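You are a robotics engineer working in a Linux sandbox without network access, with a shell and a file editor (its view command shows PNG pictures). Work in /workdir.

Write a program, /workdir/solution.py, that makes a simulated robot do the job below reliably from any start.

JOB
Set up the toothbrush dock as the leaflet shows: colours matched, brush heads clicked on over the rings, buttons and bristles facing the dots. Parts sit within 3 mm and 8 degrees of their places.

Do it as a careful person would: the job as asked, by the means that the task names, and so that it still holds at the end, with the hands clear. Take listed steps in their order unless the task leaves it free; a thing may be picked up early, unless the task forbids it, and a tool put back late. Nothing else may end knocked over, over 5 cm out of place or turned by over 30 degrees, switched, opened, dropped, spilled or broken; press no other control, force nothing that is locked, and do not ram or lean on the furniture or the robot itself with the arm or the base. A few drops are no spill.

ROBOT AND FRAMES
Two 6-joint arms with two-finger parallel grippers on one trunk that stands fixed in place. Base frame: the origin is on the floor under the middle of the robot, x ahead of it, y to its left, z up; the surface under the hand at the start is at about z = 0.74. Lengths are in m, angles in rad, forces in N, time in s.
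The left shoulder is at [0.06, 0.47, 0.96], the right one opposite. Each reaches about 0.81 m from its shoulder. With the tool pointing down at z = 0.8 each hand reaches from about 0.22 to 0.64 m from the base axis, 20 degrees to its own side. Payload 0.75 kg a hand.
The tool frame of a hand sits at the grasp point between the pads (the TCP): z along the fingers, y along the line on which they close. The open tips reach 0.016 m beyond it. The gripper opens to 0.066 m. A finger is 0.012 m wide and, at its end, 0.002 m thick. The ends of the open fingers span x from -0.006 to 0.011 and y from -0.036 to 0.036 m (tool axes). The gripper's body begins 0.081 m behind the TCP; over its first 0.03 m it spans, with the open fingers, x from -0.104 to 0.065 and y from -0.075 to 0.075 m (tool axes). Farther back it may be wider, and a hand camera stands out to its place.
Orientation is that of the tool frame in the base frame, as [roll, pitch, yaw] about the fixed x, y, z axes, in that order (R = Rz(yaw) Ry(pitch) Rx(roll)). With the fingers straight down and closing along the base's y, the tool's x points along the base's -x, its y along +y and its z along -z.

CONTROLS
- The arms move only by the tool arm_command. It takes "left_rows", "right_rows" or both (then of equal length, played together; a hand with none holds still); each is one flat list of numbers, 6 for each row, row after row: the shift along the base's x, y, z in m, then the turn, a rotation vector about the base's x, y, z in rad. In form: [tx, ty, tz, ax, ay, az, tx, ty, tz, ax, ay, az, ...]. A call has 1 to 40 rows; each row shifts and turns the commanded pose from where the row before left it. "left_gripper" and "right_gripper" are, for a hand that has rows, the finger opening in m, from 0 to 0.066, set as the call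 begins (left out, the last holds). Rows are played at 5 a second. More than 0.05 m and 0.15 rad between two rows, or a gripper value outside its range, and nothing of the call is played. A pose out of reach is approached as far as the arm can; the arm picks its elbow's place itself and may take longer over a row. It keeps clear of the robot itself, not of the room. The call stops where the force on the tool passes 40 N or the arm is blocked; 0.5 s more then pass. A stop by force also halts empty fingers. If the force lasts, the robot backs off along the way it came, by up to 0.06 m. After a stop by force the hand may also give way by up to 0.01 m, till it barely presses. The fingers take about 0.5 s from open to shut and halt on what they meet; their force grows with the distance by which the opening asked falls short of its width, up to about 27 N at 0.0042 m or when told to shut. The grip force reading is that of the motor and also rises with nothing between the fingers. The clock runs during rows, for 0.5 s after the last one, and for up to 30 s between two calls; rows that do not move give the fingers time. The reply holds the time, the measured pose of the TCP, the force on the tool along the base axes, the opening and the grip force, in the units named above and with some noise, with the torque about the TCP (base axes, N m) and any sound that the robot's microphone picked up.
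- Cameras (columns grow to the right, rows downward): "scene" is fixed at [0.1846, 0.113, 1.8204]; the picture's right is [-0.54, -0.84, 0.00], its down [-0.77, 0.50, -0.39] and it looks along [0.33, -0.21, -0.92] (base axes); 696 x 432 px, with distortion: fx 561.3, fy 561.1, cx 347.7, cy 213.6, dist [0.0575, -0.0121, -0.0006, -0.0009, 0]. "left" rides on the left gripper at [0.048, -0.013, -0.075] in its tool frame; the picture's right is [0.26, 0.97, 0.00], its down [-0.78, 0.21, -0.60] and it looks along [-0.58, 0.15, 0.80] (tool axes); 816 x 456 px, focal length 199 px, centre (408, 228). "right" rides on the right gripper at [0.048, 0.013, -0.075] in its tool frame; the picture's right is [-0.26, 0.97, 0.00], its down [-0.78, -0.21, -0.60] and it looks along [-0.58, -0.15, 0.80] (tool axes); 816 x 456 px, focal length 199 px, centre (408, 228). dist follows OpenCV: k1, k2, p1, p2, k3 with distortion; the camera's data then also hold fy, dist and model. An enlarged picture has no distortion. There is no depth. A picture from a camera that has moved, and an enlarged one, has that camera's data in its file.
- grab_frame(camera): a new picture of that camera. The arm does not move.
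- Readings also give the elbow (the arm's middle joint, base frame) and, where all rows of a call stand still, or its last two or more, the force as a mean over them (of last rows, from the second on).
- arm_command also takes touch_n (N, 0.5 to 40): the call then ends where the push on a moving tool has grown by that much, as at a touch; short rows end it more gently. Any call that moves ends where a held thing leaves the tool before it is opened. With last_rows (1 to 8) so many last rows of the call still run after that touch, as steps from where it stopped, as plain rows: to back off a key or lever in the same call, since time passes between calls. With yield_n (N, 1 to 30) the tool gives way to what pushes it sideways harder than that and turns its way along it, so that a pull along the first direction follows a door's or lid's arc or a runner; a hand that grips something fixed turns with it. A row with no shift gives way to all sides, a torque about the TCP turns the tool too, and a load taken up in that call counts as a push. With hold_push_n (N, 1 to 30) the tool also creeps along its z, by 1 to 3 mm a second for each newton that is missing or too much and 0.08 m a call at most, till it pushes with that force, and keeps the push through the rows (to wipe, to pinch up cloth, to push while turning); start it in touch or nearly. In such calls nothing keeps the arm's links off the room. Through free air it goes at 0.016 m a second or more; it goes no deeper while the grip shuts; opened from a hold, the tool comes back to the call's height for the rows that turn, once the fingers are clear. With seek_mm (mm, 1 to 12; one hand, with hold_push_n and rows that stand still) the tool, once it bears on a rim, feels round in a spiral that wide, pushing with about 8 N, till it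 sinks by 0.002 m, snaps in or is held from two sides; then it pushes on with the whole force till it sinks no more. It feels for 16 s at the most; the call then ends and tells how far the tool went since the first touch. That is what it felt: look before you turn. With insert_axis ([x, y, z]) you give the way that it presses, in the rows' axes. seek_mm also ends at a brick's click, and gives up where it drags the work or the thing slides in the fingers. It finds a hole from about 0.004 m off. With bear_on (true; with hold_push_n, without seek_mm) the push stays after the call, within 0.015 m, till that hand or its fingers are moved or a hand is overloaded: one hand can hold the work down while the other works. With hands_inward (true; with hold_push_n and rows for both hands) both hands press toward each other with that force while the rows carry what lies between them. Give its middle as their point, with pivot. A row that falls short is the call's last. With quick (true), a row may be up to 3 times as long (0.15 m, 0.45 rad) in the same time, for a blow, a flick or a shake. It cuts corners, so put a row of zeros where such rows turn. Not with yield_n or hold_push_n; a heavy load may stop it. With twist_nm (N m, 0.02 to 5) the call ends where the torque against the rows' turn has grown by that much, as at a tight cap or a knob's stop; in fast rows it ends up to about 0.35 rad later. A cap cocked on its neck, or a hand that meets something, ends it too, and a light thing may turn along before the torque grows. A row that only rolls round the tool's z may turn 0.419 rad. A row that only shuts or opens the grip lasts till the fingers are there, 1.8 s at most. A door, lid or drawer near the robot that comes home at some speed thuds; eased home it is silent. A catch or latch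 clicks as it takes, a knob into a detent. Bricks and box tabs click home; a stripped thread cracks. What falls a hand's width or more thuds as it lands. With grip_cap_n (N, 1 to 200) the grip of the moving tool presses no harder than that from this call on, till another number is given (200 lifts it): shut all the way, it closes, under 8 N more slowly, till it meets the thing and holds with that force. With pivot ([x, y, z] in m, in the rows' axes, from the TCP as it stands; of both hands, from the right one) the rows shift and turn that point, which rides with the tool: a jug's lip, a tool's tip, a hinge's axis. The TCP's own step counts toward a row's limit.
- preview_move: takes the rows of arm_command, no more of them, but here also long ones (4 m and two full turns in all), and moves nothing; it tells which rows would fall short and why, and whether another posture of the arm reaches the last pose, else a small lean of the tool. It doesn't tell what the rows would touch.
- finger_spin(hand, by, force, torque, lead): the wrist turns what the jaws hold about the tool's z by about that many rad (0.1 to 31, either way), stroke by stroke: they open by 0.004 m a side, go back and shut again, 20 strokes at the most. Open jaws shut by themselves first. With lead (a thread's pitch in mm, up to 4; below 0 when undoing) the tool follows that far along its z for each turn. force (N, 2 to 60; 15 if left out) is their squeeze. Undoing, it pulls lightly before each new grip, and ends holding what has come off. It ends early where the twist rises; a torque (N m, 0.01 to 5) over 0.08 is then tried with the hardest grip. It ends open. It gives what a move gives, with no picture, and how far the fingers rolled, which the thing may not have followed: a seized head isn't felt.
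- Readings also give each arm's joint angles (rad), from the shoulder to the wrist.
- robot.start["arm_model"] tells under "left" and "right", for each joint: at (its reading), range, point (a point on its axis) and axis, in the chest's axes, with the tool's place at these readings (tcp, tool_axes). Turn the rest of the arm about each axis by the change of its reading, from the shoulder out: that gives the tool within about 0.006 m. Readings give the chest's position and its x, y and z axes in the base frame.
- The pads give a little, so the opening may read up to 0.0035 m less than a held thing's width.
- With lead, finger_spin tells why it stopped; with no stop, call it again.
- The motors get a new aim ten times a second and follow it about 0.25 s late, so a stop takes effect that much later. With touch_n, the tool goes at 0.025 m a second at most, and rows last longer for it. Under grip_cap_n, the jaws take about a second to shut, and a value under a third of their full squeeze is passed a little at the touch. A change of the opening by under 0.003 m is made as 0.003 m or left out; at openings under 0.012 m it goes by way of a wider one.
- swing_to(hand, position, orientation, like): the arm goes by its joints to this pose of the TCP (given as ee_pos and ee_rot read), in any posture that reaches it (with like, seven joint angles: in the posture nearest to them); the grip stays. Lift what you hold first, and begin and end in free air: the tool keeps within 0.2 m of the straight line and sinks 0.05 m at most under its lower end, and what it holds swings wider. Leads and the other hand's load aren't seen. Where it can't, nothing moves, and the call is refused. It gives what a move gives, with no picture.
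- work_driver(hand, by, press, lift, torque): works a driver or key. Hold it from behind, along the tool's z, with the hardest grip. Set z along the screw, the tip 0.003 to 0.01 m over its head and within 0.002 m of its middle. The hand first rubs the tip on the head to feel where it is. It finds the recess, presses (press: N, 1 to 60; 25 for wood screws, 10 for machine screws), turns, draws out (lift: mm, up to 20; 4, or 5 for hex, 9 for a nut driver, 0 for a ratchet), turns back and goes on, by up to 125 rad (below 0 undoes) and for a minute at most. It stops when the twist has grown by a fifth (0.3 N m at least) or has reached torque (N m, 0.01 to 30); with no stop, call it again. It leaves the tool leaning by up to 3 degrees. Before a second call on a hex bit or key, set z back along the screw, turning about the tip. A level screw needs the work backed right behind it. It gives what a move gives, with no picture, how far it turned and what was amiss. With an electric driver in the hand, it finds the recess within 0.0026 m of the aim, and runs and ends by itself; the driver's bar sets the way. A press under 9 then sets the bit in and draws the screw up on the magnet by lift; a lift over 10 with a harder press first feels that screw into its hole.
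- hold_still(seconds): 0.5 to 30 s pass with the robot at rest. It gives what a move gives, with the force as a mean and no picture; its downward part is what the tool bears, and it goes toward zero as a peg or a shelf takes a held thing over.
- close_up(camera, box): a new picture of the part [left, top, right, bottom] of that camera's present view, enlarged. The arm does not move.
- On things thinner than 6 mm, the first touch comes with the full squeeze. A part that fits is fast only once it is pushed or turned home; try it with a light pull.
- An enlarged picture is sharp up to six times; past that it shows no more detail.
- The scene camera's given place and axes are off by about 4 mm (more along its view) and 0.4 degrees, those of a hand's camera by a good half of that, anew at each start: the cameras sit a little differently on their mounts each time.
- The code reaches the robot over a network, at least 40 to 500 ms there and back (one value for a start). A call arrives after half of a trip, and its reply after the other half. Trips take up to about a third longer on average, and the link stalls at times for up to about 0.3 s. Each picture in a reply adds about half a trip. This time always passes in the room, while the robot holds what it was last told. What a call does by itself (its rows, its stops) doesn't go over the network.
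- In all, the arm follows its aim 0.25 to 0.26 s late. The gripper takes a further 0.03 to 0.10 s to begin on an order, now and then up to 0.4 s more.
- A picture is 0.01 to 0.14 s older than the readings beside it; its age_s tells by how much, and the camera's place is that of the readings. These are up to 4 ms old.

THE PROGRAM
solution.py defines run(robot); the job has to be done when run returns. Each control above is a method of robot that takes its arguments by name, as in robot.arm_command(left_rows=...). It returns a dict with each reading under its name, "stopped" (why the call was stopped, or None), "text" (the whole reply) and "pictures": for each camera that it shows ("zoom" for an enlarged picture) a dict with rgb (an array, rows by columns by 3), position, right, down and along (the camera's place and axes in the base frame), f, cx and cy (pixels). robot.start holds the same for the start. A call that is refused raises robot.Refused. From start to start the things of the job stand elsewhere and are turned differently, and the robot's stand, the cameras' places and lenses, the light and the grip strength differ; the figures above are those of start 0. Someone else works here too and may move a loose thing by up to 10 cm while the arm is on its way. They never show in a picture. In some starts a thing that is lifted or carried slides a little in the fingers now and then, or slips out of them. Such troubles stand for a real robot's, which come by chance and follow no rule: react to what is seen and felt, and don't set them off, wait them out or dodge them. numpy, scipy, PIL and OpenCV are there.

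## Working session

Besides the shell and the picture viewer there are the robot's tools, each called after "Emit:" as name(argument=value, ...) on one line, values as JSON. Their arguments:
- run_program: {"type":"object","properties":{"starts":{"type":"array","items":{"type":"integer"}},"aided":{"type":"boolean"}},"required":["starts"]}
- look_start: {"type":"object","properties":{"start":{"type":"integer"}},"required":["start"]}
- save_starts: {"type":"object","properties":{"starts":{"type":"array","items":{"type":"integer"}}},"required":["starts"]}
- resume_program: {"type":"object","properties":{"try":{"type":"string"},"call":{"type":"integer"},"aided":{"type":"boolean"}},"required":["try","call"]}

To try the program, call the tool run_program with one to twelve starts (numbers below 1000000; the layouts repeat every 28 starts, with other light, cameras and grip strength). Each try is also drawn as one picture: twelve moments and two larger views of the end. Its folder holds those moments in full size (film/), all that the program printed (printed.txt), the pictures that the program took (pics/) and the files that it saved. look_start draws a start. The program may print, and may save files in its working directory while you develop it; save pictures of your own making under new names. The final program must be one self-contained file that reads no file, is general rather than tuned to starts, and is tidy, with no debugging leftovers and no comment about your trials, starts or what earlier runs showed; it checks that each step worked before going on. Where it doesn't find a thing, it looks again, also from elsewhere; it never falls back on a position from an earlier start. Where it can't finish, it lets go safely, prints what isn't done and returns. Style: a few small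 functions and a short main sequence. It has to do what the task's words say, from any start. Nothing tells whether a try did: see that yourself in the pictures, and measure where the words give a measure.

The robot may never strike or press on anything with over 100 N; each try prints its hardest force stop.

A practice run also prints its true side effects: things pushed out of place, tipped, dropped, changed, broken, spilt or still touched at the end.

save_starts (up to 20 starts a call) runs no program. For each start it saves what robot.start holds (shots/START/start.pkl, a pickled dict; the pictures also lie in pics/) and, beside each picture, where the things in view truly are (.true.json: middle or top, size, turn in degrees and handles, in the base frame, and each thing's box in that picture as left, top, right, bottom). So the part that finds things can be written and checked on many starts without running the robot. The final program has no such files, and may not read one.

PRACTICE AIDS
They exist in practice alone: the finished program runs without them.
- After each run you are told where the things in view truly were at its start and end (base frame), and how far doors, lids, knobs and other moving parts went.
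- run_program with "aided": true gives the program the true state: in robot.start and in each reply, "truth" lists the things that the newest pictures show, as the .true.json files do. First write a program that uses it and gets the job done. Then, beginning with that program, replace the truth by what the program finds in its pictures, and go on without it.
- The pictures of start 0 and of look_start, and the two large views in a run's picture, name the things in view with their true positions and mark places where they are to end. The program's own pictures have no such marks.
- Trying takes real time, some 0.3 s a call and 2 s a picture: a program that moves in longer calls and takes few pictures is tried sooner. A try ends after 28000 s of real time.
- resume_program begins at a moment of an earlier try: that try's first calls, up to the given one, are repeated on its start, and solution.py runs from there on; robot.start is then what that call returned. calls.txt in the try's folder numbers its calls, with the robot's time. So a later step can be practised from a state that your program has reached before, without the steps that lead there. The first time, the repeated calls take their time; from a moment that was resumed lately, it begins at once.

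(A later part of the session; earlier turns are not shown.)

```bash
cd /workdir && ls && wc -l src/*.py x*.py
```

```text
__pycache__
bundle.py
dev.py
dockobs.pkl
errdata.pkl
fake.py
kin.py
mont.py
o1.txt
o2.txt
pics
runs
shots
solution.py
src
start0
t_col.py
t_dock.py
t_err.py
t_err2.py
t_f.py
t_f2.py
t_f3.py
t_f4.py
t_fr.py
t_fr2.py
t_fr3.py
t_g.py
t_lay.py
t_p1.py
t_p2.py
t_parts.py
t_plan.py
t_plan2.py
t_q.py
t_top.py
truth.py
v
vis0.py
x0.py
xa.py
xb.py
xc.py
   70 src/a_geom.py
  110 src/b_shape.py
  167 src/c_parts.py
  153 src/d_view.py
  155 src/e_arm.py
   68 src/f_world.py
  146 src/g_plan.py
   63 src/h_move.py
   43 x0.py
    4 xa.py
   23 xb.py
   44 xc.py
 1046 total
```

```bash
cd /workdir && cat src/a_geom.py src/b_shape.py src/c_parts.py
```

```text
import cv2
import numpy as np
from scipy.ndimage import gaussian_filter1d
from scipy.spatial import ConvexHull
from scipy.spatial.transform import Rotation

MM = 1e-3
DEG = np.pi / 180
UP = np.array([0.0, 0.0, 1.0])
TABLE = 0.74


# ---------------------------------------------------------------- poses

def pose(p=(0, 0, 0), turn=(0, 0, 0)):
    """4x4 pose from a position and a rotation vector or matrix."""
    T = np.eye(4)
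    turn = np.asarray(turn, float)
    T[:3, :3] = turn if turn.ndim == 2 else cv2.Rodrigues(turn)[0]
    T[:3, 3] = p
    return T


def inv(T):
    return pose(-T[:3, :3].T @ T[:3, 3], T[:3, :3].T)


def apply(T, P):
    return np.asarray(P, float) @ T[:3, :3].T + T[:3, 3]


def rotvec(R):
    return Rotation.from_matrix(R[:3, :3]).as_rotvec()


def gap(A, B):
    """Shift and turn (base axes) that lead from pose A to pose B."""
    return np.r_[B[:3, 3] - A[:3, 3], rotvec(B[:3, :3] @ A[:3, :3].T)]


def moved(T, step):
    return pose(T[:3, 3] + step[:3], pose(turn=step[3:])[:3, :3] @ T[:3, :3])


def shifted(T, shift):
    return pose(shift) @ T


def upright(p, yaw=0.0):
    return pose(p, UP * yaw)


def yaw_of(T):
    return np.arctan2(T[1, 0] - T[0, 1], T[0, 0] + T[1, 1])


def tilt_of(T):
    return np.arccos(np.clip(T[2, 2], -1, 1))


def wrap(a):
    return (a + np.pi) % (2 * np.pi) - np.pi


def unit(v):
    return v / np.maximum(np.linalg.norm(v, axis=-1, keepdims=True), 1e-12)


def norm(v):
    return np.linalg.norm(v, axis=-1)


# ---------------------------------------------------------------- shapes

def section(level, at, angle):
    """Points of a rounded rectangle (z, half x, half y, corner radius; mm) with these outward normals."""
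    z, a, b, r = level if len(level) == 4 else (level[0],) + (level[1],) * 3
    c, s = np.cos(angle), np.sin(angle)
    return np.c_[at[0] + (a - r) * np.sign(c) + r * c, at[1] + (b - r) * np.sign(s) + r * s, z + 0 * c] * MM


class Shape:
    """A part as its picture edges and as the convex solids that hide things. Sizes are given in mm.

    Each edge has a kind: what lies on its inner side (a colour, 'light', 'dark' or 'any')."""
    FACETS = np.arange(16) * np.pi / 8 + 1e-6
    AROUND = np.arange(360) * DEG + 1e-6

    def __init__(self):
        self.curves, self.walls, self.solids, self.blocks, self.marks = [], [], [], [], []

    def line(self, kind, a, b, out, step=2.0):
        a, b = np.array(a) * MM, np.array(b) * MM
        n = max(2, int(norm(b - a) / MM / step))
        P = a + (b - a) * ((np.arange(n) + 0.5) / n)[:, None]
        self.curves.append((kind, P, np.tile(unit(b - a), (n, 1)), np.tile(out, (n, 1)), None))

    def rim(self, kind, level, at=(0, 0), half=None, frame=None, step=2.0):
        """A closed edge; half = 1 keeps the half that faces the camera, -1 the other."""
        ring = section(level, at, np.r_[self.AROUND, 1e-6])
        way = np.r_[0, np.cumsum(norm(np.diff(ring, axis=0)))]
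        n = max(20, int(way[-1] / MM / step))
        s = (np.arange(n) + 0.5) / n * way[-1]
        P = np.array([np.interp(s, way, ring[:, i]) for i in range(3)]).T
        angle = np.interp(s, way, np.arange(361) * DEG)
        out = np.c_[np.cos(angle), np.sin(angle), 0 * angle]
        along = np.cross(UP, out)
        if frame is not None:
            P, along, out = apply(frame, P), along @ frame[:3, :3].T, out @ frame[:3, :3].T
        self.curves.append((kind, P, along, out, half))

    def body(self, kind, levels, at=(0, 0), step=2.0):
        """A stack of frusta; their outlines count as edges unless kind is None."""
        for low, high in zip(levels, levels[1:]):
            A, B = section(low, at, self.FACETS), section(high, at, self.FACETS)
            N = self.wall_normals(A, B, self.FACETS)
            self.solids.append((np.r_[N, [UP, -UP]], np.r_[(N * A).sum(1), B[0, 2], -A[0, 2]]))
            half = (np.maximum(A.max(0), B.max(0)) - np.r_[at, 0] * MM)[:2]
            self.blocks.append([*np.multiply(at, MM), *half, max(low[-1], high[-1]) * MM, A[0, 2], B[0, 2]])
            if kind:
                A, B = section(low, at, self.AROUND), section(high, at, self.AROUND)
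                self.walls.append((kind, A, B, self.wall_normals(A, B, self.AROUND), step))

    def hull(self, corners):
        planes = np.unique(ConvexHull(np.array(corners) * MM).equations.round(7), axis=0)
        self.solids.append((planes[:, :3], -planes[:, 3]))

    def mark(self, kind, points):
        """Points that show this colour from all sides."""
        self.marks = kind, np.array(points, float) * MM

    def distance(self, P):
        """How far points (own frame) lie outside the solids."""
        found = np.full(P.shape[:-1], np.inf)
        for x, y, a, b, r, low, high in self.blocks:
            u, v = np.abs(P[..., 0] - x) - (a - r), np.abs(P[..., 1] - y) - (b - r)
            side = np.hypot(np.maximum(u, 0), np.maximum(v, 0)) - r
            end = np.maximum(low - P[..., 2], P[..., 2] - high)
            found = np.minimum(found, np.hypot(np.maximum(side, 0), np.maximum(end, 0)) + np.minimum(np.maximum(side, end), 0))
        return found

    def balls(self):
        """Spheres (x, y, z, radius) that fill the solids."""
        found = []
        for x, y, a, b, _, low, high in self.blocks:
            r = max(a, b)
            inset = min(r, (high - low) / 2)
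            found += [(x, y, z, r) for z in np.linspace(low + inset, high - inset, 1 + int((high - low) / max(r, 0.008)))]
        return np.array(found)

    @staticmethod
    def wall_normals(A, B, angle):
        return unit(np.cross(np.c_[-np.sin(angle), np.cos(angle), 0 * angle], B - A))

    def edges(self, eye):
        """Kinds, points, tangents and outward directions of the edges seen from eye (own frame)."""
        found = []
        for kind, P, along, out, half in self.curves:
            keep = np.ones(len(P), bool) if half is None else half * (unit(eye - P) * out).sum(1) > 0.02
            found.append((kind, P[keep], along[keep], out[keep]))
        for kind, A, B, N, step in self.walls:
            facing = ((eye - A) * N).sum(1) > 0
            for i in np.flatnonzero(facing != np.roll(facing, 1)):
                n = max(2, int(norm(B[i] - A[i]) / MM / step))
                P = A[i] + (B[i] - A[i]) * ((np.arange(n) + 0.5) / n)[:, None]
                found.append((kind, P, np.tile(unit(B[i] - A[i]), (n, 1)), np.tile(N[i], (n, 1))))
        kinds = np.concatenate([np.full(len(f[1]), f[0], "U8") for f in found])
        P, along, out = (np.concatenate([f[i] for f in found]) for i in (1, 2, 3))
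        keep = ~self.hides(eye, P, -0.35 * MM)
        return kinds[keep], P[keep], along[keep], out[keep]

    def hides(self, eye, P, margin):
        """Which points lie behind the solids, grown by margin, as seen from eye (own frame)."""
        hidden = np.zeros(len(P), bool)
        for N, d in self.solids:
            rate = (P - eye) @ N.T
            t = (d + margin - N @ eye) / np.where(np.abs(rate) < 1e-12, 1e-12, rate)
            enter = np.where(rate < 0, t, 0).max(1)
            hidden |= enter < np.minimum(np.where(rate >= 0, t, 1).min(1), 1)
        return hidden


# ---------------------------------------------------------------- the parts

TINTS = {"teal": (-0.5, 0.27), "pink": (0.27, -0.06), "blue": (-0.17, 0.48), "yellow": (0.12, -0.85),
         "green": (-0.2, -0.18), "orange": (0.36, -0.62), "sky": (-0.45, 0.45)}
TINTS = {name: np.array(value) for name, value in TINTS.items()}
SOCKETS = {"teal": -86, "pink": -42, "blue": 2, "yellow": 46}
DOCK_FLOOR, TRAY_FLOOR = 22 * MM, 5 * MM
SHOULDER, COLLAR, SHAFT = 125.8 * MM, 133.8 * MM, 149 * MM


def dock_shape():
    s = Shape()
    s.rim("light", (19.1, 148, 44, 20.4), half=-1, step=4)
    s.rim("light", (4.3, 148, 44, 20.4), half=1, step=4)
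    s.body(None, [(4, 148, 44, 20.4), (19, 148, 44, 20.4), (21.5, 145, 41, 18)])
    for colour, x in SOCKETS.items():
        s.rim(colour, (22, 6), (x, -26), step=1.2)
        s.rim("dark", (40.8, 13.5, 11.5, 8.1), (x, 6))
        s.rim("light", (41.4, 17.1, 15.1, 11.6), (x, 6))
        s.body(None, [(22, 17.1, 15.1, 11.6), (41, 17.1, 15.1, 11.6)], (x, 6))
    for at, top, inner, outer in (((-126, 6), 35.7, 10.4, 13.8), ((110, 0), 29.5, 25.5, 28.9)):
        s.rim("dark", (top - 0.7, inner), at)
        s.rim("light", (top, outer), at)
        s.body(None, [(22, outer), (top - 0.5, outer)], at)
    return s


def handle_shape(colour):
    s, face = Shape(), pose(turn=(np.pi / 2, 0, 0))
    s.body(colour, [(0, 13, 11, 8), (118.7, 13, 11, 8)])
    s.body(colour, [(119.7, 10.1), (125.8, 8.8)], step=1)
    s.body("any", [(125.8, 5.05), (133.1, 5.05)], step=0.7)
    s.body("any", [(134.5, 1.87), (148.2, 1.87)], step=0.7)
    s.rim(colour, (1, 13, 11, 8), half=1)
    s.rim("any", (118.7, 13, 11, 8))
    s.rim("any", (125.8, 8.8), step=1.3)
    s.rim("any", (125.8, 5.05), half=1, step=1)
    s.rim("any", (133.1, 5.05), step=1)
    s.rim("light", (11.36, 5.64, 25.7, 5.63), (0, 78.2), frame=face)
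    s.rim("dark", (12.3, 3.64), (0, 94.3), frame=face, step=1.2)
    s.mark(colour, [(0, 0, z) for z in (18, 28, 38, 48, 108, 114, 120)])
    return s


def ring_shape(colour):
    s = Shape()
    s.body(colour, [(0.4, 8.75), (7.5, 8.75)], step=0.8)
    s.rim(colour, (0.4, 8.75), half=1, step=0.8)
    s.rim(colour, (7.5, 8.75), half=-1, step=0.8)
    s.rim("any", (7.3, 5.3), step=1)
    s.mark(colour, section((6, 7), (0, 0), np.arange(6) * np.pi / 3 + 0.1) / MM)
    return s


def head_shape():
    s = Shape()
    s.body("any", [(0, 6.95), (16, 7), (26, 6.33), (36.2, 3.7), (58, 3.1)], step=1)
    s.rim("any", (0, 6.95), half=1, step=0.7)
    s.body("any", [(58, 5.2, 2.4, 1.5), (78.5, 5.2, 2.4, 1.5)], step=1)
    s.body("sky", [(59, 4.8, 4.3, 1.5), (78.5, 4.8, 4.3, 1.5)], (0, -6.7), step=1)
    s.mark("sky", [(0, -7, z) for z in (62, 68, 74)])
    return s


def timer_shape():
    s = Shape()
    for low, high in ((0.5, 10), (69.8, 79.5)):
        s.body("orange", [(low, 10), (high, 10)], step=1)
        s.rim("orange", (low, 10), half=1, step=1)
        s.rim("orange", (high, 10), half=-1, step=1)
    s.body(None, [(10, 8.5), (69.8, 8.5)])
    s.mark("orange", [(x, 0, z) for x in (-4, 4) for z in (5, 75)])
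    return s


def beaker_shape():
    s = Shape()
    s.body("green", [(0, 25), (82, 25)])
    s.rim("green", (0, 25), half=1)
    s.rim("green", (82, 25), half=-1)
    s.rim("any", (82, 22.2), half=-1)
    s.mark("green", [(x, y, z) for x, y in ((14, 0), (-14, 0), (0, 14), (0, -14)) for z in (12, 40, 68)])
    return s


def tray_shape(holders=()):
    s = Shape()
    s.rim("dark", (10, 105, 130, 12), half=-1, step=5)
    s.rim("dark", (0, 105, 130, 12), half=1, step=5)
    for at, a, b in (((103, 0), 2, 130), ((-103, 0), 2, 130), ((0, 128), 105, 2), ((0, -128), 105, 2)):
        s.body(None, [(0, a, b, 1), (10, a, b, 1)], at)
    for at in holders:
        s.body(None, [(5, 18, 16, 11), (17, 18, 16, 11)], at)
    return s


def finger_shape(opening):
    """Both fingers in the tool's frame."""
    s = Shape()
    for side in (-1, 1):
        def place(points):
            return [(x, side * (opening / MM / 2 + out), z) for x, out, z in points]
        s.line("dark", *place([(-1.9, 0, 15.5), (-20.9, 5, -40)]), (-1, 0, 0), step=1.5)
        s.line("dark", *place([(-1.9, 0, 15.5), (8.1, 0, 15.5)]), (0, 0, 1), step=0.7)
        s.line("dark", *place([(8.1, 1, 15.5), (17.3, 21, -30)]), (1, side, 0), step=1.5)
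        s.hull(place([(x, out, 15.5) for x in (-1.9, 8.1) for out in (0, 1.5)]
                     + [(-25, 6.5, -54), (-25, 25, -54), (-20, 23, -36), (19, 5, -38), (19, 23, -36)]))
        s.hull(place([(x, out, z) for x, z in ((19, -38), (26, -46), (26, -56), (18, -82), (-18, -82), (-25, -54))
                      for out in (6, 26)]))
    return s


FINGER_BALLS = np.array([(x, out, z, r) for xs, out, z, r in (
    ((-1, 3, 7), 1, 14.5, 1), ((-2.5, 3, 7.5), 2.3, 8, 2.2), ((-4.5, 2, 7.5), 4.5, 0, 3.5), ((-6, 1, 8), 7.5, -10, 5),
    ((-8, 8.5), 10.5, -22, 7), ((-11, 10), 14, -36, 9), ((-14, 1, 16), 16, -51, 10), ((-7, 7), 17, -66, 11))
    for x in xs]) * MM
BODY_BALLS = np.array([(x, y, -87, 17) for x in (-10, 10) for y in range(-63, 64, 21)]
                      + [(0, 0, -118, 36), (0, 0, -155, 40), (0, 0, -200, 45), (-50, 0, -115, 30), (-80, 0, -110, 35),
                         (48, 13, -87, 20), (48, -13, -87, 20)]) * MM


def hand_balls(opening):
    """Spheres (x, y, z, radius) that fill the gripper."""
    finger = FINGER_BALLS + [0, opening / 2, 0, 0]
    return np.r_[finger, finger * [1, -1, 1, 1], BODY_BALLS]


class Thing:
    """Something on the table. T is its pose, or None while that is unknown."""

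    def __init__(self, name, shape):
        self.name, self.shape, self.T = name, shape, None


class Part(Thing):
    """A thing to be seated on its base, by an insertion of this depth.

    grips lists (height, width, turns): where the fingers may close, with the turns about its axis in degrees."""

    def __init__(self, name, shape, base, seat, depth, grips, pad=6, squeeze=200, keyed=True):
        super().__init__(name, shape)
        self.base, self.seat, self.depth, self.grips = base, pose(seat), depth * MM, grips
        self.pad, self.squeeze, self.keyed = pad * MM, squeeze, keyed
        self.kind, self.seated = name.split()[-1], False

    @property
    def goal(self):
        return self.base.T @ self.seat


def make_parts(dock):
    """The parts, grouped by the leaflet's steps."""
    any_turn = range(0, 360, 15)
    handle_grips = [(z, 26, (90, 270)) for z in (106, 80, 58)] + [(z, 22, (0, 180)) for z in (110, 74, 56)]
    handles = [Part(c + " handle", handle_shape(c), dock, (x * MM, 6 * MM, DOCK_FLOOR), 20, handle_grips)
               for c, x in SOCKETS.items()]
    rings = [Part(c + " ring", ring_shape(c), h, UP * SHOULDER, 23.2, [(4, 17.5, any_turn)], pad=12, keyed=False)
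             for c, h in zip(SOCKETS, handles)]
    heads = [Part(c + " head", head_shape(), h, UP * COLLAR, 15.2, [(12, 14, any_turn)], pad=9)
             for c, h in zip(SOCKETS, handles)]
    beaker = Part("beaker", beaker_shape(), dock, (110 * MM, 0, DOCK_FLOOR), 8,
                  [(z, 50, any_turn) for z in (68, 50)], squeeze=10, keyed=False)
    timer = Part("timer", timer_shape(), dock, (-126 * MM, 6 * MM, DOCK_FLOOR), 14, [(74, 20, any_turn)],
                 pad=8, keyed=False)
    return handles, rings, heads, [beaker, timer]
```

```bash
cd /workdir && cat src/d_view.py src/e_arm.py src/f_world.py
```

```text
# ---------------------------------------------------------------- pictures

def tint(rgb):
    """Colour without its brightness: red against green, and blue against both."""
    r, g, b = np.moveaxis(np.log(np.asarray(rgb, np.float32) + 12), -1, 0)
    return np.stack([(r - g) * 0.707, (b - (r + g) / 2) * 0.816], -1)


def sample(image, uv):
    """Values of an image at an array (rows x columns x 2) of pixel places."""
    uv = uv.astype(np.float32)
    return cv2.remap(image, uv[..., 0], uv[..., 1], cv2.INTER_LINEAR, borderMode=cv2.BORDER_REPLICATE)


class View:
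    """A picture with the pose of its camera and the shapes that may stand in the way."""

    def __init__(self, picture, T, white=(1, 1, 1), blockers=()):
        self.rgb = picture["rgb"].astype(np.float32) / np.float32(white)
        self.f = np.array([picture["f"], picture.get("fy", picture["f"])])
        self.centre = np.array([picture["cx"], picture["cy"]]) - 0.5
        if "dist" in picture:
            K = np.array([[self.f[0], 0, self.centre[0]], [0, self.f[1], self.centre[1]], [0, 0, 1]])
            self.rgb = cv2.undistort(self.rgb, K, np.array(picture["dist"], float))
        self.size = np.array(self.rgb.shape[1::-1])
        self.T, self.blockers = T, list(blockers)
        self.soft = cv2.GaussianBlur(self.rgb, (0, 0), 0.8)
        self.tint, self.planes = tint(self.soft), {}

    @property
    def eye(self):
        return self.T[:3, 3]

    def project(self, P):
        q = apply(inv(self.T), P)
        return q[..., :2] / np.maximum(q[..., 2:], 1e-3) * self.f + self.centre

    def ray(self, uv):
        q = (np.asarray(uv, float) - self.centre) / self.f
        return unit(np.concatenate([q, np.ones(q.shape[:-1] + (1,))], -1)) @ self.T[:3, :3].T

    def at_height(self, uv, z):
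        d = self.ray(uv)
        return self.eye + d * ((z - self.eye[2]) / np.minimum(d[..., 2:], -1e-3))

    def shows(self, P, border=3, skip=None):
        uv = self.project(P)
        seen = ((uv > border) & (uv < self.size - 1 - border)).all(-1)
        for shape, T in self.blockers:
            if shape is not skip:
                seen &= ~shape.hides(apply(inv(T), self.eye), apply(inv(T), P), 0.8 * MM)
        return seen

    def plane(self, kind):
        """An image that is high where the picture looks like this kind."""
        if kind not in self.planes:
            if kind == "any":
                value = np.log(self.soft + 12)
            elif kind in ("light", "dark"):
                value = np.log(self.soft.mean(2) + 12) * (-1.5 if kind == "dark" else 1.5)
            else:
                hue = unit(TINTS[kind])
                along, across = self.tint @ hue, np.abs(self.tint @ [-hue[1], hue[0]])
                value = np.clip((along - 1.6 * across) / norm(TINTS[kind]), 0, 0.9)
            self.planes[kind] = value.astype(np.float32)
        return self.planes[kind]

    def outline(self, shape, T):
        """The edges of a shape at pose T that this picture should show, with pixels and normals."""
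        kinds, P, along, out = shape.edges(apply(inv(T), self.eye))
        W = apply(T, P)
        uv = self.project(W)
        tangent = unit(self.project(apply(T, P + 0.1 * MM * along)) - uv)
        normal = tangent @ np.array([[0, 1], [-1, 0]])
        normal *= np.sign((normal * (self.project(apply(T, P + 0.1 * MM * out)) - uv)).sum(1))[:, None]
        keep = self.shows(W, skip=shape)
        return kinds[keep], P[keep], uv[keep], normal[keep]

    def contrast(self, kinds, uv, normal, width):
        """How well each place (edges x trials x 2) looks like its edge."""
        score = np.zeros(uv.shape[:2], np.float32)
        for kind in set(kinds):
            rows = kinds == kind
            off = normal[rows, None] * width
            step = sample(self.plane(kind), uv[rows] - off) - sample(self.plane(kind), uv[rows] + off)
            score[rows] = norm(step) if kind == "any" else step
        return score

    def seek_edges(self, kinds, uv, normal, reach):
        """For each edge point, how far along its normal the picture has that edge, and whether it does."""
        s = np.arange(-reach - 4, reach + 4.1, 0.5)
        places = uv[:, None] + normal[:, None] * s[:, None]
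        score = self.contrast(kinds, places, normal, 1.5)
        rows = np.arange(len(uv))
        best = (np.minimum(score, 0.5 + 0.1 * score) * np.exp(-0.5 * (s / reach) ** 2) * (np.abs(s) <= reach)).argmax(1)
        best = np.clip(best, 8, len(s) - 9)
        side = normal[:, None, ::-1] * [1, -1]
        profile = sum(sample(self.rgb, places + k * side) for k in (-1, 0, 1))
        colour = unit(profile[rows, best + 5] - profile[rows, best - 5])
        slope = gaussian_filter1d((profile * colour[:, None]).sum(2), 1.8, axis=1, order=1)
        near = best[:, None] + np.arange(-5, 6)
        peak = near[rows, slope[rows[:, None], near].argmax(1)]
        a, b, c = (slope[rows, peak + k] for k in (-1, 0, 1))
        sub = np.clip(0.5 * (a - c) / np.minimum(a - 2 * b + c, -1e-6), -1, 1)
        return s[peak] + 0.5 * sub, (score[rows, best] > 0.09) & (np.abs(peak - best) < 5)


def best_shift(view, shape, T, reach):
    """The pose T, moved across the view by up to reach pixels to where its outline matches best."""
    kinds, P, uv, normal = view.outline(shape, T)
    if len(P) < 8:
        return T, 0.0
    every = slice(None, None, 1 + len(P) // 160)
    step = max(1.5, reach / 24)
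    grid = np.stack(np.meshgrid(*[np.arange(-reach, reach + 0.1, step)] * 2), -1).reshape(-1, 2)
    score = view.contrast(kinds[every], uv[every, None] + grid, normal[every], max(2.0, step))
    weight = np.array([1.0 if k in TINTS else 0.4 for k in kinds[every]])
    score = weight @ np.clip(score, -0.1, 0.5) / weight.sum() * (1 - 0.15 * (norm(grid) / reach) ** 2)
    middle = view.project(apply(T, P.mean(0)))
    turn = np.cross(view.ray(middle), view.ray(middle + grid[score.argmax()]))
    return pose(view.eye, turn) @ pose(-view.eye) @ T, score.max()


def fit(views, shape, T, spread, reach=(6, 4, 3, 2, 2), prior=None):
    """Refine the pose T of a shape on its edges in some views.

    spread is how far (m, rad; base axes) it may differ from prior. Returns the pose and the share of edges found."""
    prior = T if prior is None else prior
    stiff = 1 / np.asarray(spread, float)
    share = 0.0
    for r in reach:
        rows, misses, total = [], [], 0
        for view in views:
            kinds, P, uv, normal = view.outline(shape, T)
            total += len(P)
            if len(P) < 4:
                continue
            miss, ok = view.seek_edges(kinds, uv, normal, r)
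            slopes = [((view.project(apply(moved(T, d), P)) - uv) * normal).sum(1) for d in np.eye(6) * 1e-5]
            rows.append(np.array(slopes).T[ok] / 1e-5)
            misses.append(miss[ok])
        if sum(map(len, misses)) < 8:
            return T, 0.0
        J, miss = np.concatenate(rows), np.concatenate(misses)
        step = np.zeros(6)
        for scale in np.geomspace(r, max(0.4, r / 5), 6):
            w = 0.5 / (1 + ((miss - J @ step) / scale) ** 2) ** 2
            step = np.linalg.solve((J.T * w) @ J + np.diag(stiff ** 2), (J.T * w) @ miss + stiff ** 2 * gap(T, prior))
        T = moved(T, step)
        share = (np.abs(miss - J @ step) < 1.0).sum() / total
    return T, share


# ---------------------------------------------------------------- arms

UPPER_ARM, FOREARM, HAND = np.array([0.06, 0.0, 0.3]), 0.3, 0.1998
TOOL_AXES = np.array([[0, 0, 1], [0, 1, 0], [-1, 0, 0]], float)
JOINT_LOW = np.array([-3.05, -1.81, 0.04, -3.05, 0.0, -3.05])
JOINT_HIGH = np.array([3.05, 1.22, 3.1, 3.05, 2.19, 3.05])
STIFFNESS = np.array([43, 265, 227, 10.4, 37.1, 10.4])
JOINT_STEP = np.array([0.06, 0.06, 0.07, 0.11, 0.11, 0.13])
OPEN = 0.066


def about(axis, angle):
    """Rotation matrices about the x, y or z axis (0, 1, 2)."""
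    R = np.zeros(np.shape(angle) + (3, 3))
    i, j = (axis + 1) % 3, (axis + 2) % 3
    R[..., axis, axis] = 1
    R[..., i, i] = R[..., j, j] = np.cos(angle)
    R[..., j, i], R[..., i, j] = np.sin(angle), -np.sin(angle)
    return R


def forward(shoulder, q):
    """Tool poses for joint angles (... x 6)."""
    q = np.moveaxis(np.asarray(q, float), -1, 0)
    upper = about(2, q[0]) @ about(1, q[1])
    fore = upper @ about(1, q[2] - np.pi / 2)
    T = np.zeros(q.shape[1:] + (4, 4))
    T[..., :3, :3] = fore @ about(0, q[3]) @ about(1, q[4]) @ about(0, q[5]) @ TOOL_AXES
    T[..., :3, 3] = shoulder + upper @ UPPER_ARM + FOREARM * fore[..., 0] + HAND * T[..., :3, 2]
    T[..., 3, 3] = 1
    return T


def backward(shoulder, T):
    """Joint angles for tool poses; out of reach the elbow comes out straight."""
    w = T[..., :3, 3] - HAND * T[..., :3, 2] - shoulder
    a, d, crook = norm(UPPER_ARM), norm(w), np.arctan2(UPPER_ARM[0], UPPER_ARM[2])
    elbow = np.arccos(np.clip((d ** 2 - a ** 2 - FOREARM ** 2) / (2 * a * FOREARM), -1, 1))
    lean = np.arccos(w[..., 2] / d) - np.arctan2(FOREARM * np.sin(elbow), a + FOREARM * np.cos(elbow))
    q = [np.arctan2(w[..., 1], w[..., 0]), lean - crook, elbow + crook]
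    M = np.swapaxes(about(2, q[0]) @ about(1, q[1] + q[2] - np.pi / 2), -1, -2) @ T[..., :3, :3] @ TOOL_AXES.T
    return np.stack(q + [np.arctan2(M[..., 1, 0], -M[..., 2, 0]), np.arccos(np.clip(M[..., 0, 0], -1, 1)),
                         np.arctan2(M[..., 0, 1], M[..., 0, 2])], -1)


def jacobian(shoulder, q, point=(0, 0, 0)):
    """How a point of the tool shifts, and the tool turns, with each joint."""
    T = forward(shoulder, q + np.r_[np.zeros((1, 6)), np.eye(6) * 1e-5]) @ pose(point)
    return np.array([gap(T[0], B) for B in T[1:]]).T / 1e-5


def friction(q):
    """For each joint: how far its aim must be set off against gravity, and its dead band to either side."""
    elbow = UPPER_ARM[0] * np.cos(q[1]) + UPPER_ARM[2] * np.sin(q[1])
    fore = FOREARM * np.sin(q[1] + q[2])
    hand = 0.09 * (np.sin(q[1] + q[2]) * np.cos(q[4]) + np.cos(q[1] + q[2]) * np.sin(q[4]) * np.cos(q[3]))
    on_elbow = 9.8 * fore + 6.4 * hand
    on_shoulder = 17.2 * elbow + on_elbow
    sag = np.array([0, -3.7 * on_shoulder, -3.0 * on_elbow, 0, 0, 0])
    return sag * 1e-3, np.array([2.0, 7 + 2.1 * on_shoulder, 3.2 * on_elbow, 1.5, 1.5, 1.5]) * 1e-3


def camera_pose(picture):
    axes = np.array([picture["right"], picture["down"], picture["along"]], float).T
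    return pose(picture["position"], Rotation.from_matrix(axes).as_matrix())


class Retry(Exception):
    """A step did not work out; look again and plan anew."""


class Arm:
    """One arm, driven by its joints' true angles: the readings plus the offsets that the camera has shown."""

    def __init__(self, robot, side):
        self.robot, self.side = robot, side
        start = robot.start
        self.shoulder = np.add(start["chest position"], np.array(start["arm_model"][side]["point"][1]) @ start["chest axes"])
        self.offset, self.slack = np.zeros(6), np.zeros(6)
        self.load, self.hold = None, None
        self.take(start)
        self.aim = self.aim_for(self.read, self.slack)
        self.mount = inv(self.tool) @ camera_pose(start["pictures"][side])
        self.lens = start["pictures"][side]

    def take(self, reply):
        read = pose(reply[self.side + "_ee_pos"], Rotation.from_euler("xyz", reply[self.side + "_ee_rot"]).as_matrix())
        self.read, self.width = backward(self.shoulder, read), reply[self.side + "_grip_width"]
        self.reply = reply

    @property
    def q(self):
        return self.read + self.offset

    @property
    def tool(self):
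        return forward(self.shoulder, self.q)

    def joints(self, T):
        return backward(self.shoulder, T)

    def aim_for(self, read, slack):
        return forward(self.shoulder, read + friction(read)[0] + slack)

    def send(self, aims, opening=None, **options):
        """Plays the rows that lead from the present aim through these."""
        rows = []
        for aim in aims:
            step = gap(self.aim, aim)
            n = int(max(norm(step[:3]) / 0.049, norm(step[3:]) / 0.148)) + 1
            rows, self.aim = rows + [step / n] * n, aim
        if opening is not None:
            options[self.side + "_gripper"] = float(np.clip(opening, 0, OPEN))
        for i in range(0, len(rows), 40):
            self.take(self.robot.arm_command(**{self.side + "_rows": np.ravel(rows[i:i + 40]).tolist()}, **options))
            if self.reply["stopped"]:
                self.aim = forward(self.shoulder, self.read)
                raise Retry(self.reply["stopped"])

    def grip(self, opening, squeeze=200):
        self.send([self.aim], opening, grip_cap_n=squeeze)

    def follow(self, path, opening=None, extra=0, touching=False):
        """Moves through a list of joint angles, one a row, with the aims set ahead by the joints' friction.

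        What is then still missing is put down to friction, unless the tool may be touching something."""
        begin, read, slack, aims = self.read, self.read, self.slack, []
        for q in path:
            step = q - self.offset - read
            slack = np.where(np.abs(step) > 4e-4, np.sign(step) * friction(read + step)[1], slack)
            if not aims and len(path) > 1 and not touching:
                aims.append(self.aim_for(read, slack))
            read = read + step
            aims.append(self.aim_for(read, slack + extra))
        self.send(aims, opening)
        band = friction(self.read)[1]
        went = (np.abs(self.read - begin) > 4e-3) & (np.abs(slack) > 0.99 * friction(read)[1]) & (slack * (self.read - begin) > 0)
        self.slack = np.where(went, np.sign(slack) * band, np.clip(slack + read - self.read, -band, band))
        if not touching:
            self.aim = self.aim_for(self.read, self.slack)

    def line(self, start, goal, step):
        """Joint angles along a straight line of the tool."""
        way = gap(start, goal)
        n = int(max(norm(way[:3]) / step, norm(way[3:]) / (5 * step))) + 1
        return self.joints(np.array([moved(start, way * (k + 1) / n) for k in range(n)]))

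    def glide(self, goal, step=0.012, **options):
        self.follow(self.line(self.tool, goal, step), **options)

    def yielding(self, point, force):
        """How far the soft joints give way to a force that the tool puts on this point."""
        return jacobian(self.shoulder, self.q, apply(inv(self.tool), point))[:3].T @ force / STIFFNESS


# ---------------------------------------------------------------- what stands where

class World:
    """The arms and all that is known about the things on the table."""

    def __init__(self, robot):
        self.robot = robot
        self.arms = [Arm(robot, side) for side in ("left", "right")]
        self.dock = Thing("dock", dock_shape())
        self.steps = make_parts(self.dock)
        self.parts = [part for step in self.steps for part in step]
        self.white = {camera: np.ones(3) for camera in ("left", "right", "scene")}
        holders = [(x, y) for x in (-55, 55) for y in (5, 75)]
        self.trays = [Thing("handle tray", tray_shape(holders)), Thing("head tray", tray_shape())]

    @property
    def things(self):
        return [thing for thing in [self.dock] + self.trays + self.parts if thing.T is not None]

    def obstacles(self, skip=None):
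        return [(thing.shape, thing.T) for thing in self.things if thing is not skip]

    def look(self, arm, around=None):
        """A view from an arm's camera: all of it, or enlarged so that it just holds these points."""
        size, zoom = np.array(arm.lens["rgb"].shape[1::-1]), 1
        if around is not None:
            q = apply(inv(arm.tool @ arm.mount), around)
            uv = np.clip(q[:, :2] / np.maximum(q[:, 2:], 0.01) * arm.lens["f"] + size / 2, 0, size)
            zoom = min(6, (size / (np.ptp(uv, axis=0) + 24)).min())
        if zoom < 1.2:
            reply = self.robot.grab_frame(camera=arm.side)
        else:
            half = size / zoom / 2
            middle = np.clip((uv.min(0) + uv.max(0)) / 2, half, size - half)
            reply = self.robot.close_up(camera=arm.side, box=[int(x) for x in (*(middle - half), *(middle + half))])
        arm.take(reply)
        if arm.load:
            arm.load.T = arm.tool @ arm.hold
        picture = reply["pictures"]["zoom" if zoom >= 1.2 else arm.side]
        return View(picture, arm.tool @ arm.mount, self.white[arm.side],
                    self.obstacles() + [(finger_shape(arm.width), arm.tool)])

    def floor(self, P):
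        """The height of the table or tray under these points."""
        height = np.full(np.shape(P)[:-1], TABLE)
        for tray in self.trays:
            if tray.T is not None:
                height[(np.abs(apply(inv(tray.T), P)[..., :2]) < [0.105, 0.13]).all(-1)] = TABLE + TRAY_FLOOR
        return height

    def unseen(self, P, radii):
        """How far spheres stand out behind or beside the work, where the leaflet and other things are."""
        height = P[..., 2] - TABLE
        behind = P[..., 0] + radii - (FAR + 0.3 * height)
        beside = np.minimum(np.minimum(P[..., 1] + radii - 0.38, P[..., 0] + radii - 0.5), 0.15 - height + radii)
        return np.maximum(np.maximum(behind, beside), 0).max(-1)

    def free_spots(self, part):
        """Upright poses on the bare table or a tray with room around them."""
        P = np.stack(np.meshgrid(np.arange(0.34, 0.63, 0.035), np.arange(-0.35, 0.36, 0.035), TABLE), -1).reshape(-1, 3)
        P[:, 2] = self.floor(P)
        room = clearance(P[:, None] + UP * 0.008, np.zeros(1), self.obstacles(skip=part), 0.06)
        return [upright(p) for p in P[room > part.shape.balls()[:, 3].max() + 0.022]]


FAR = 0.67
```

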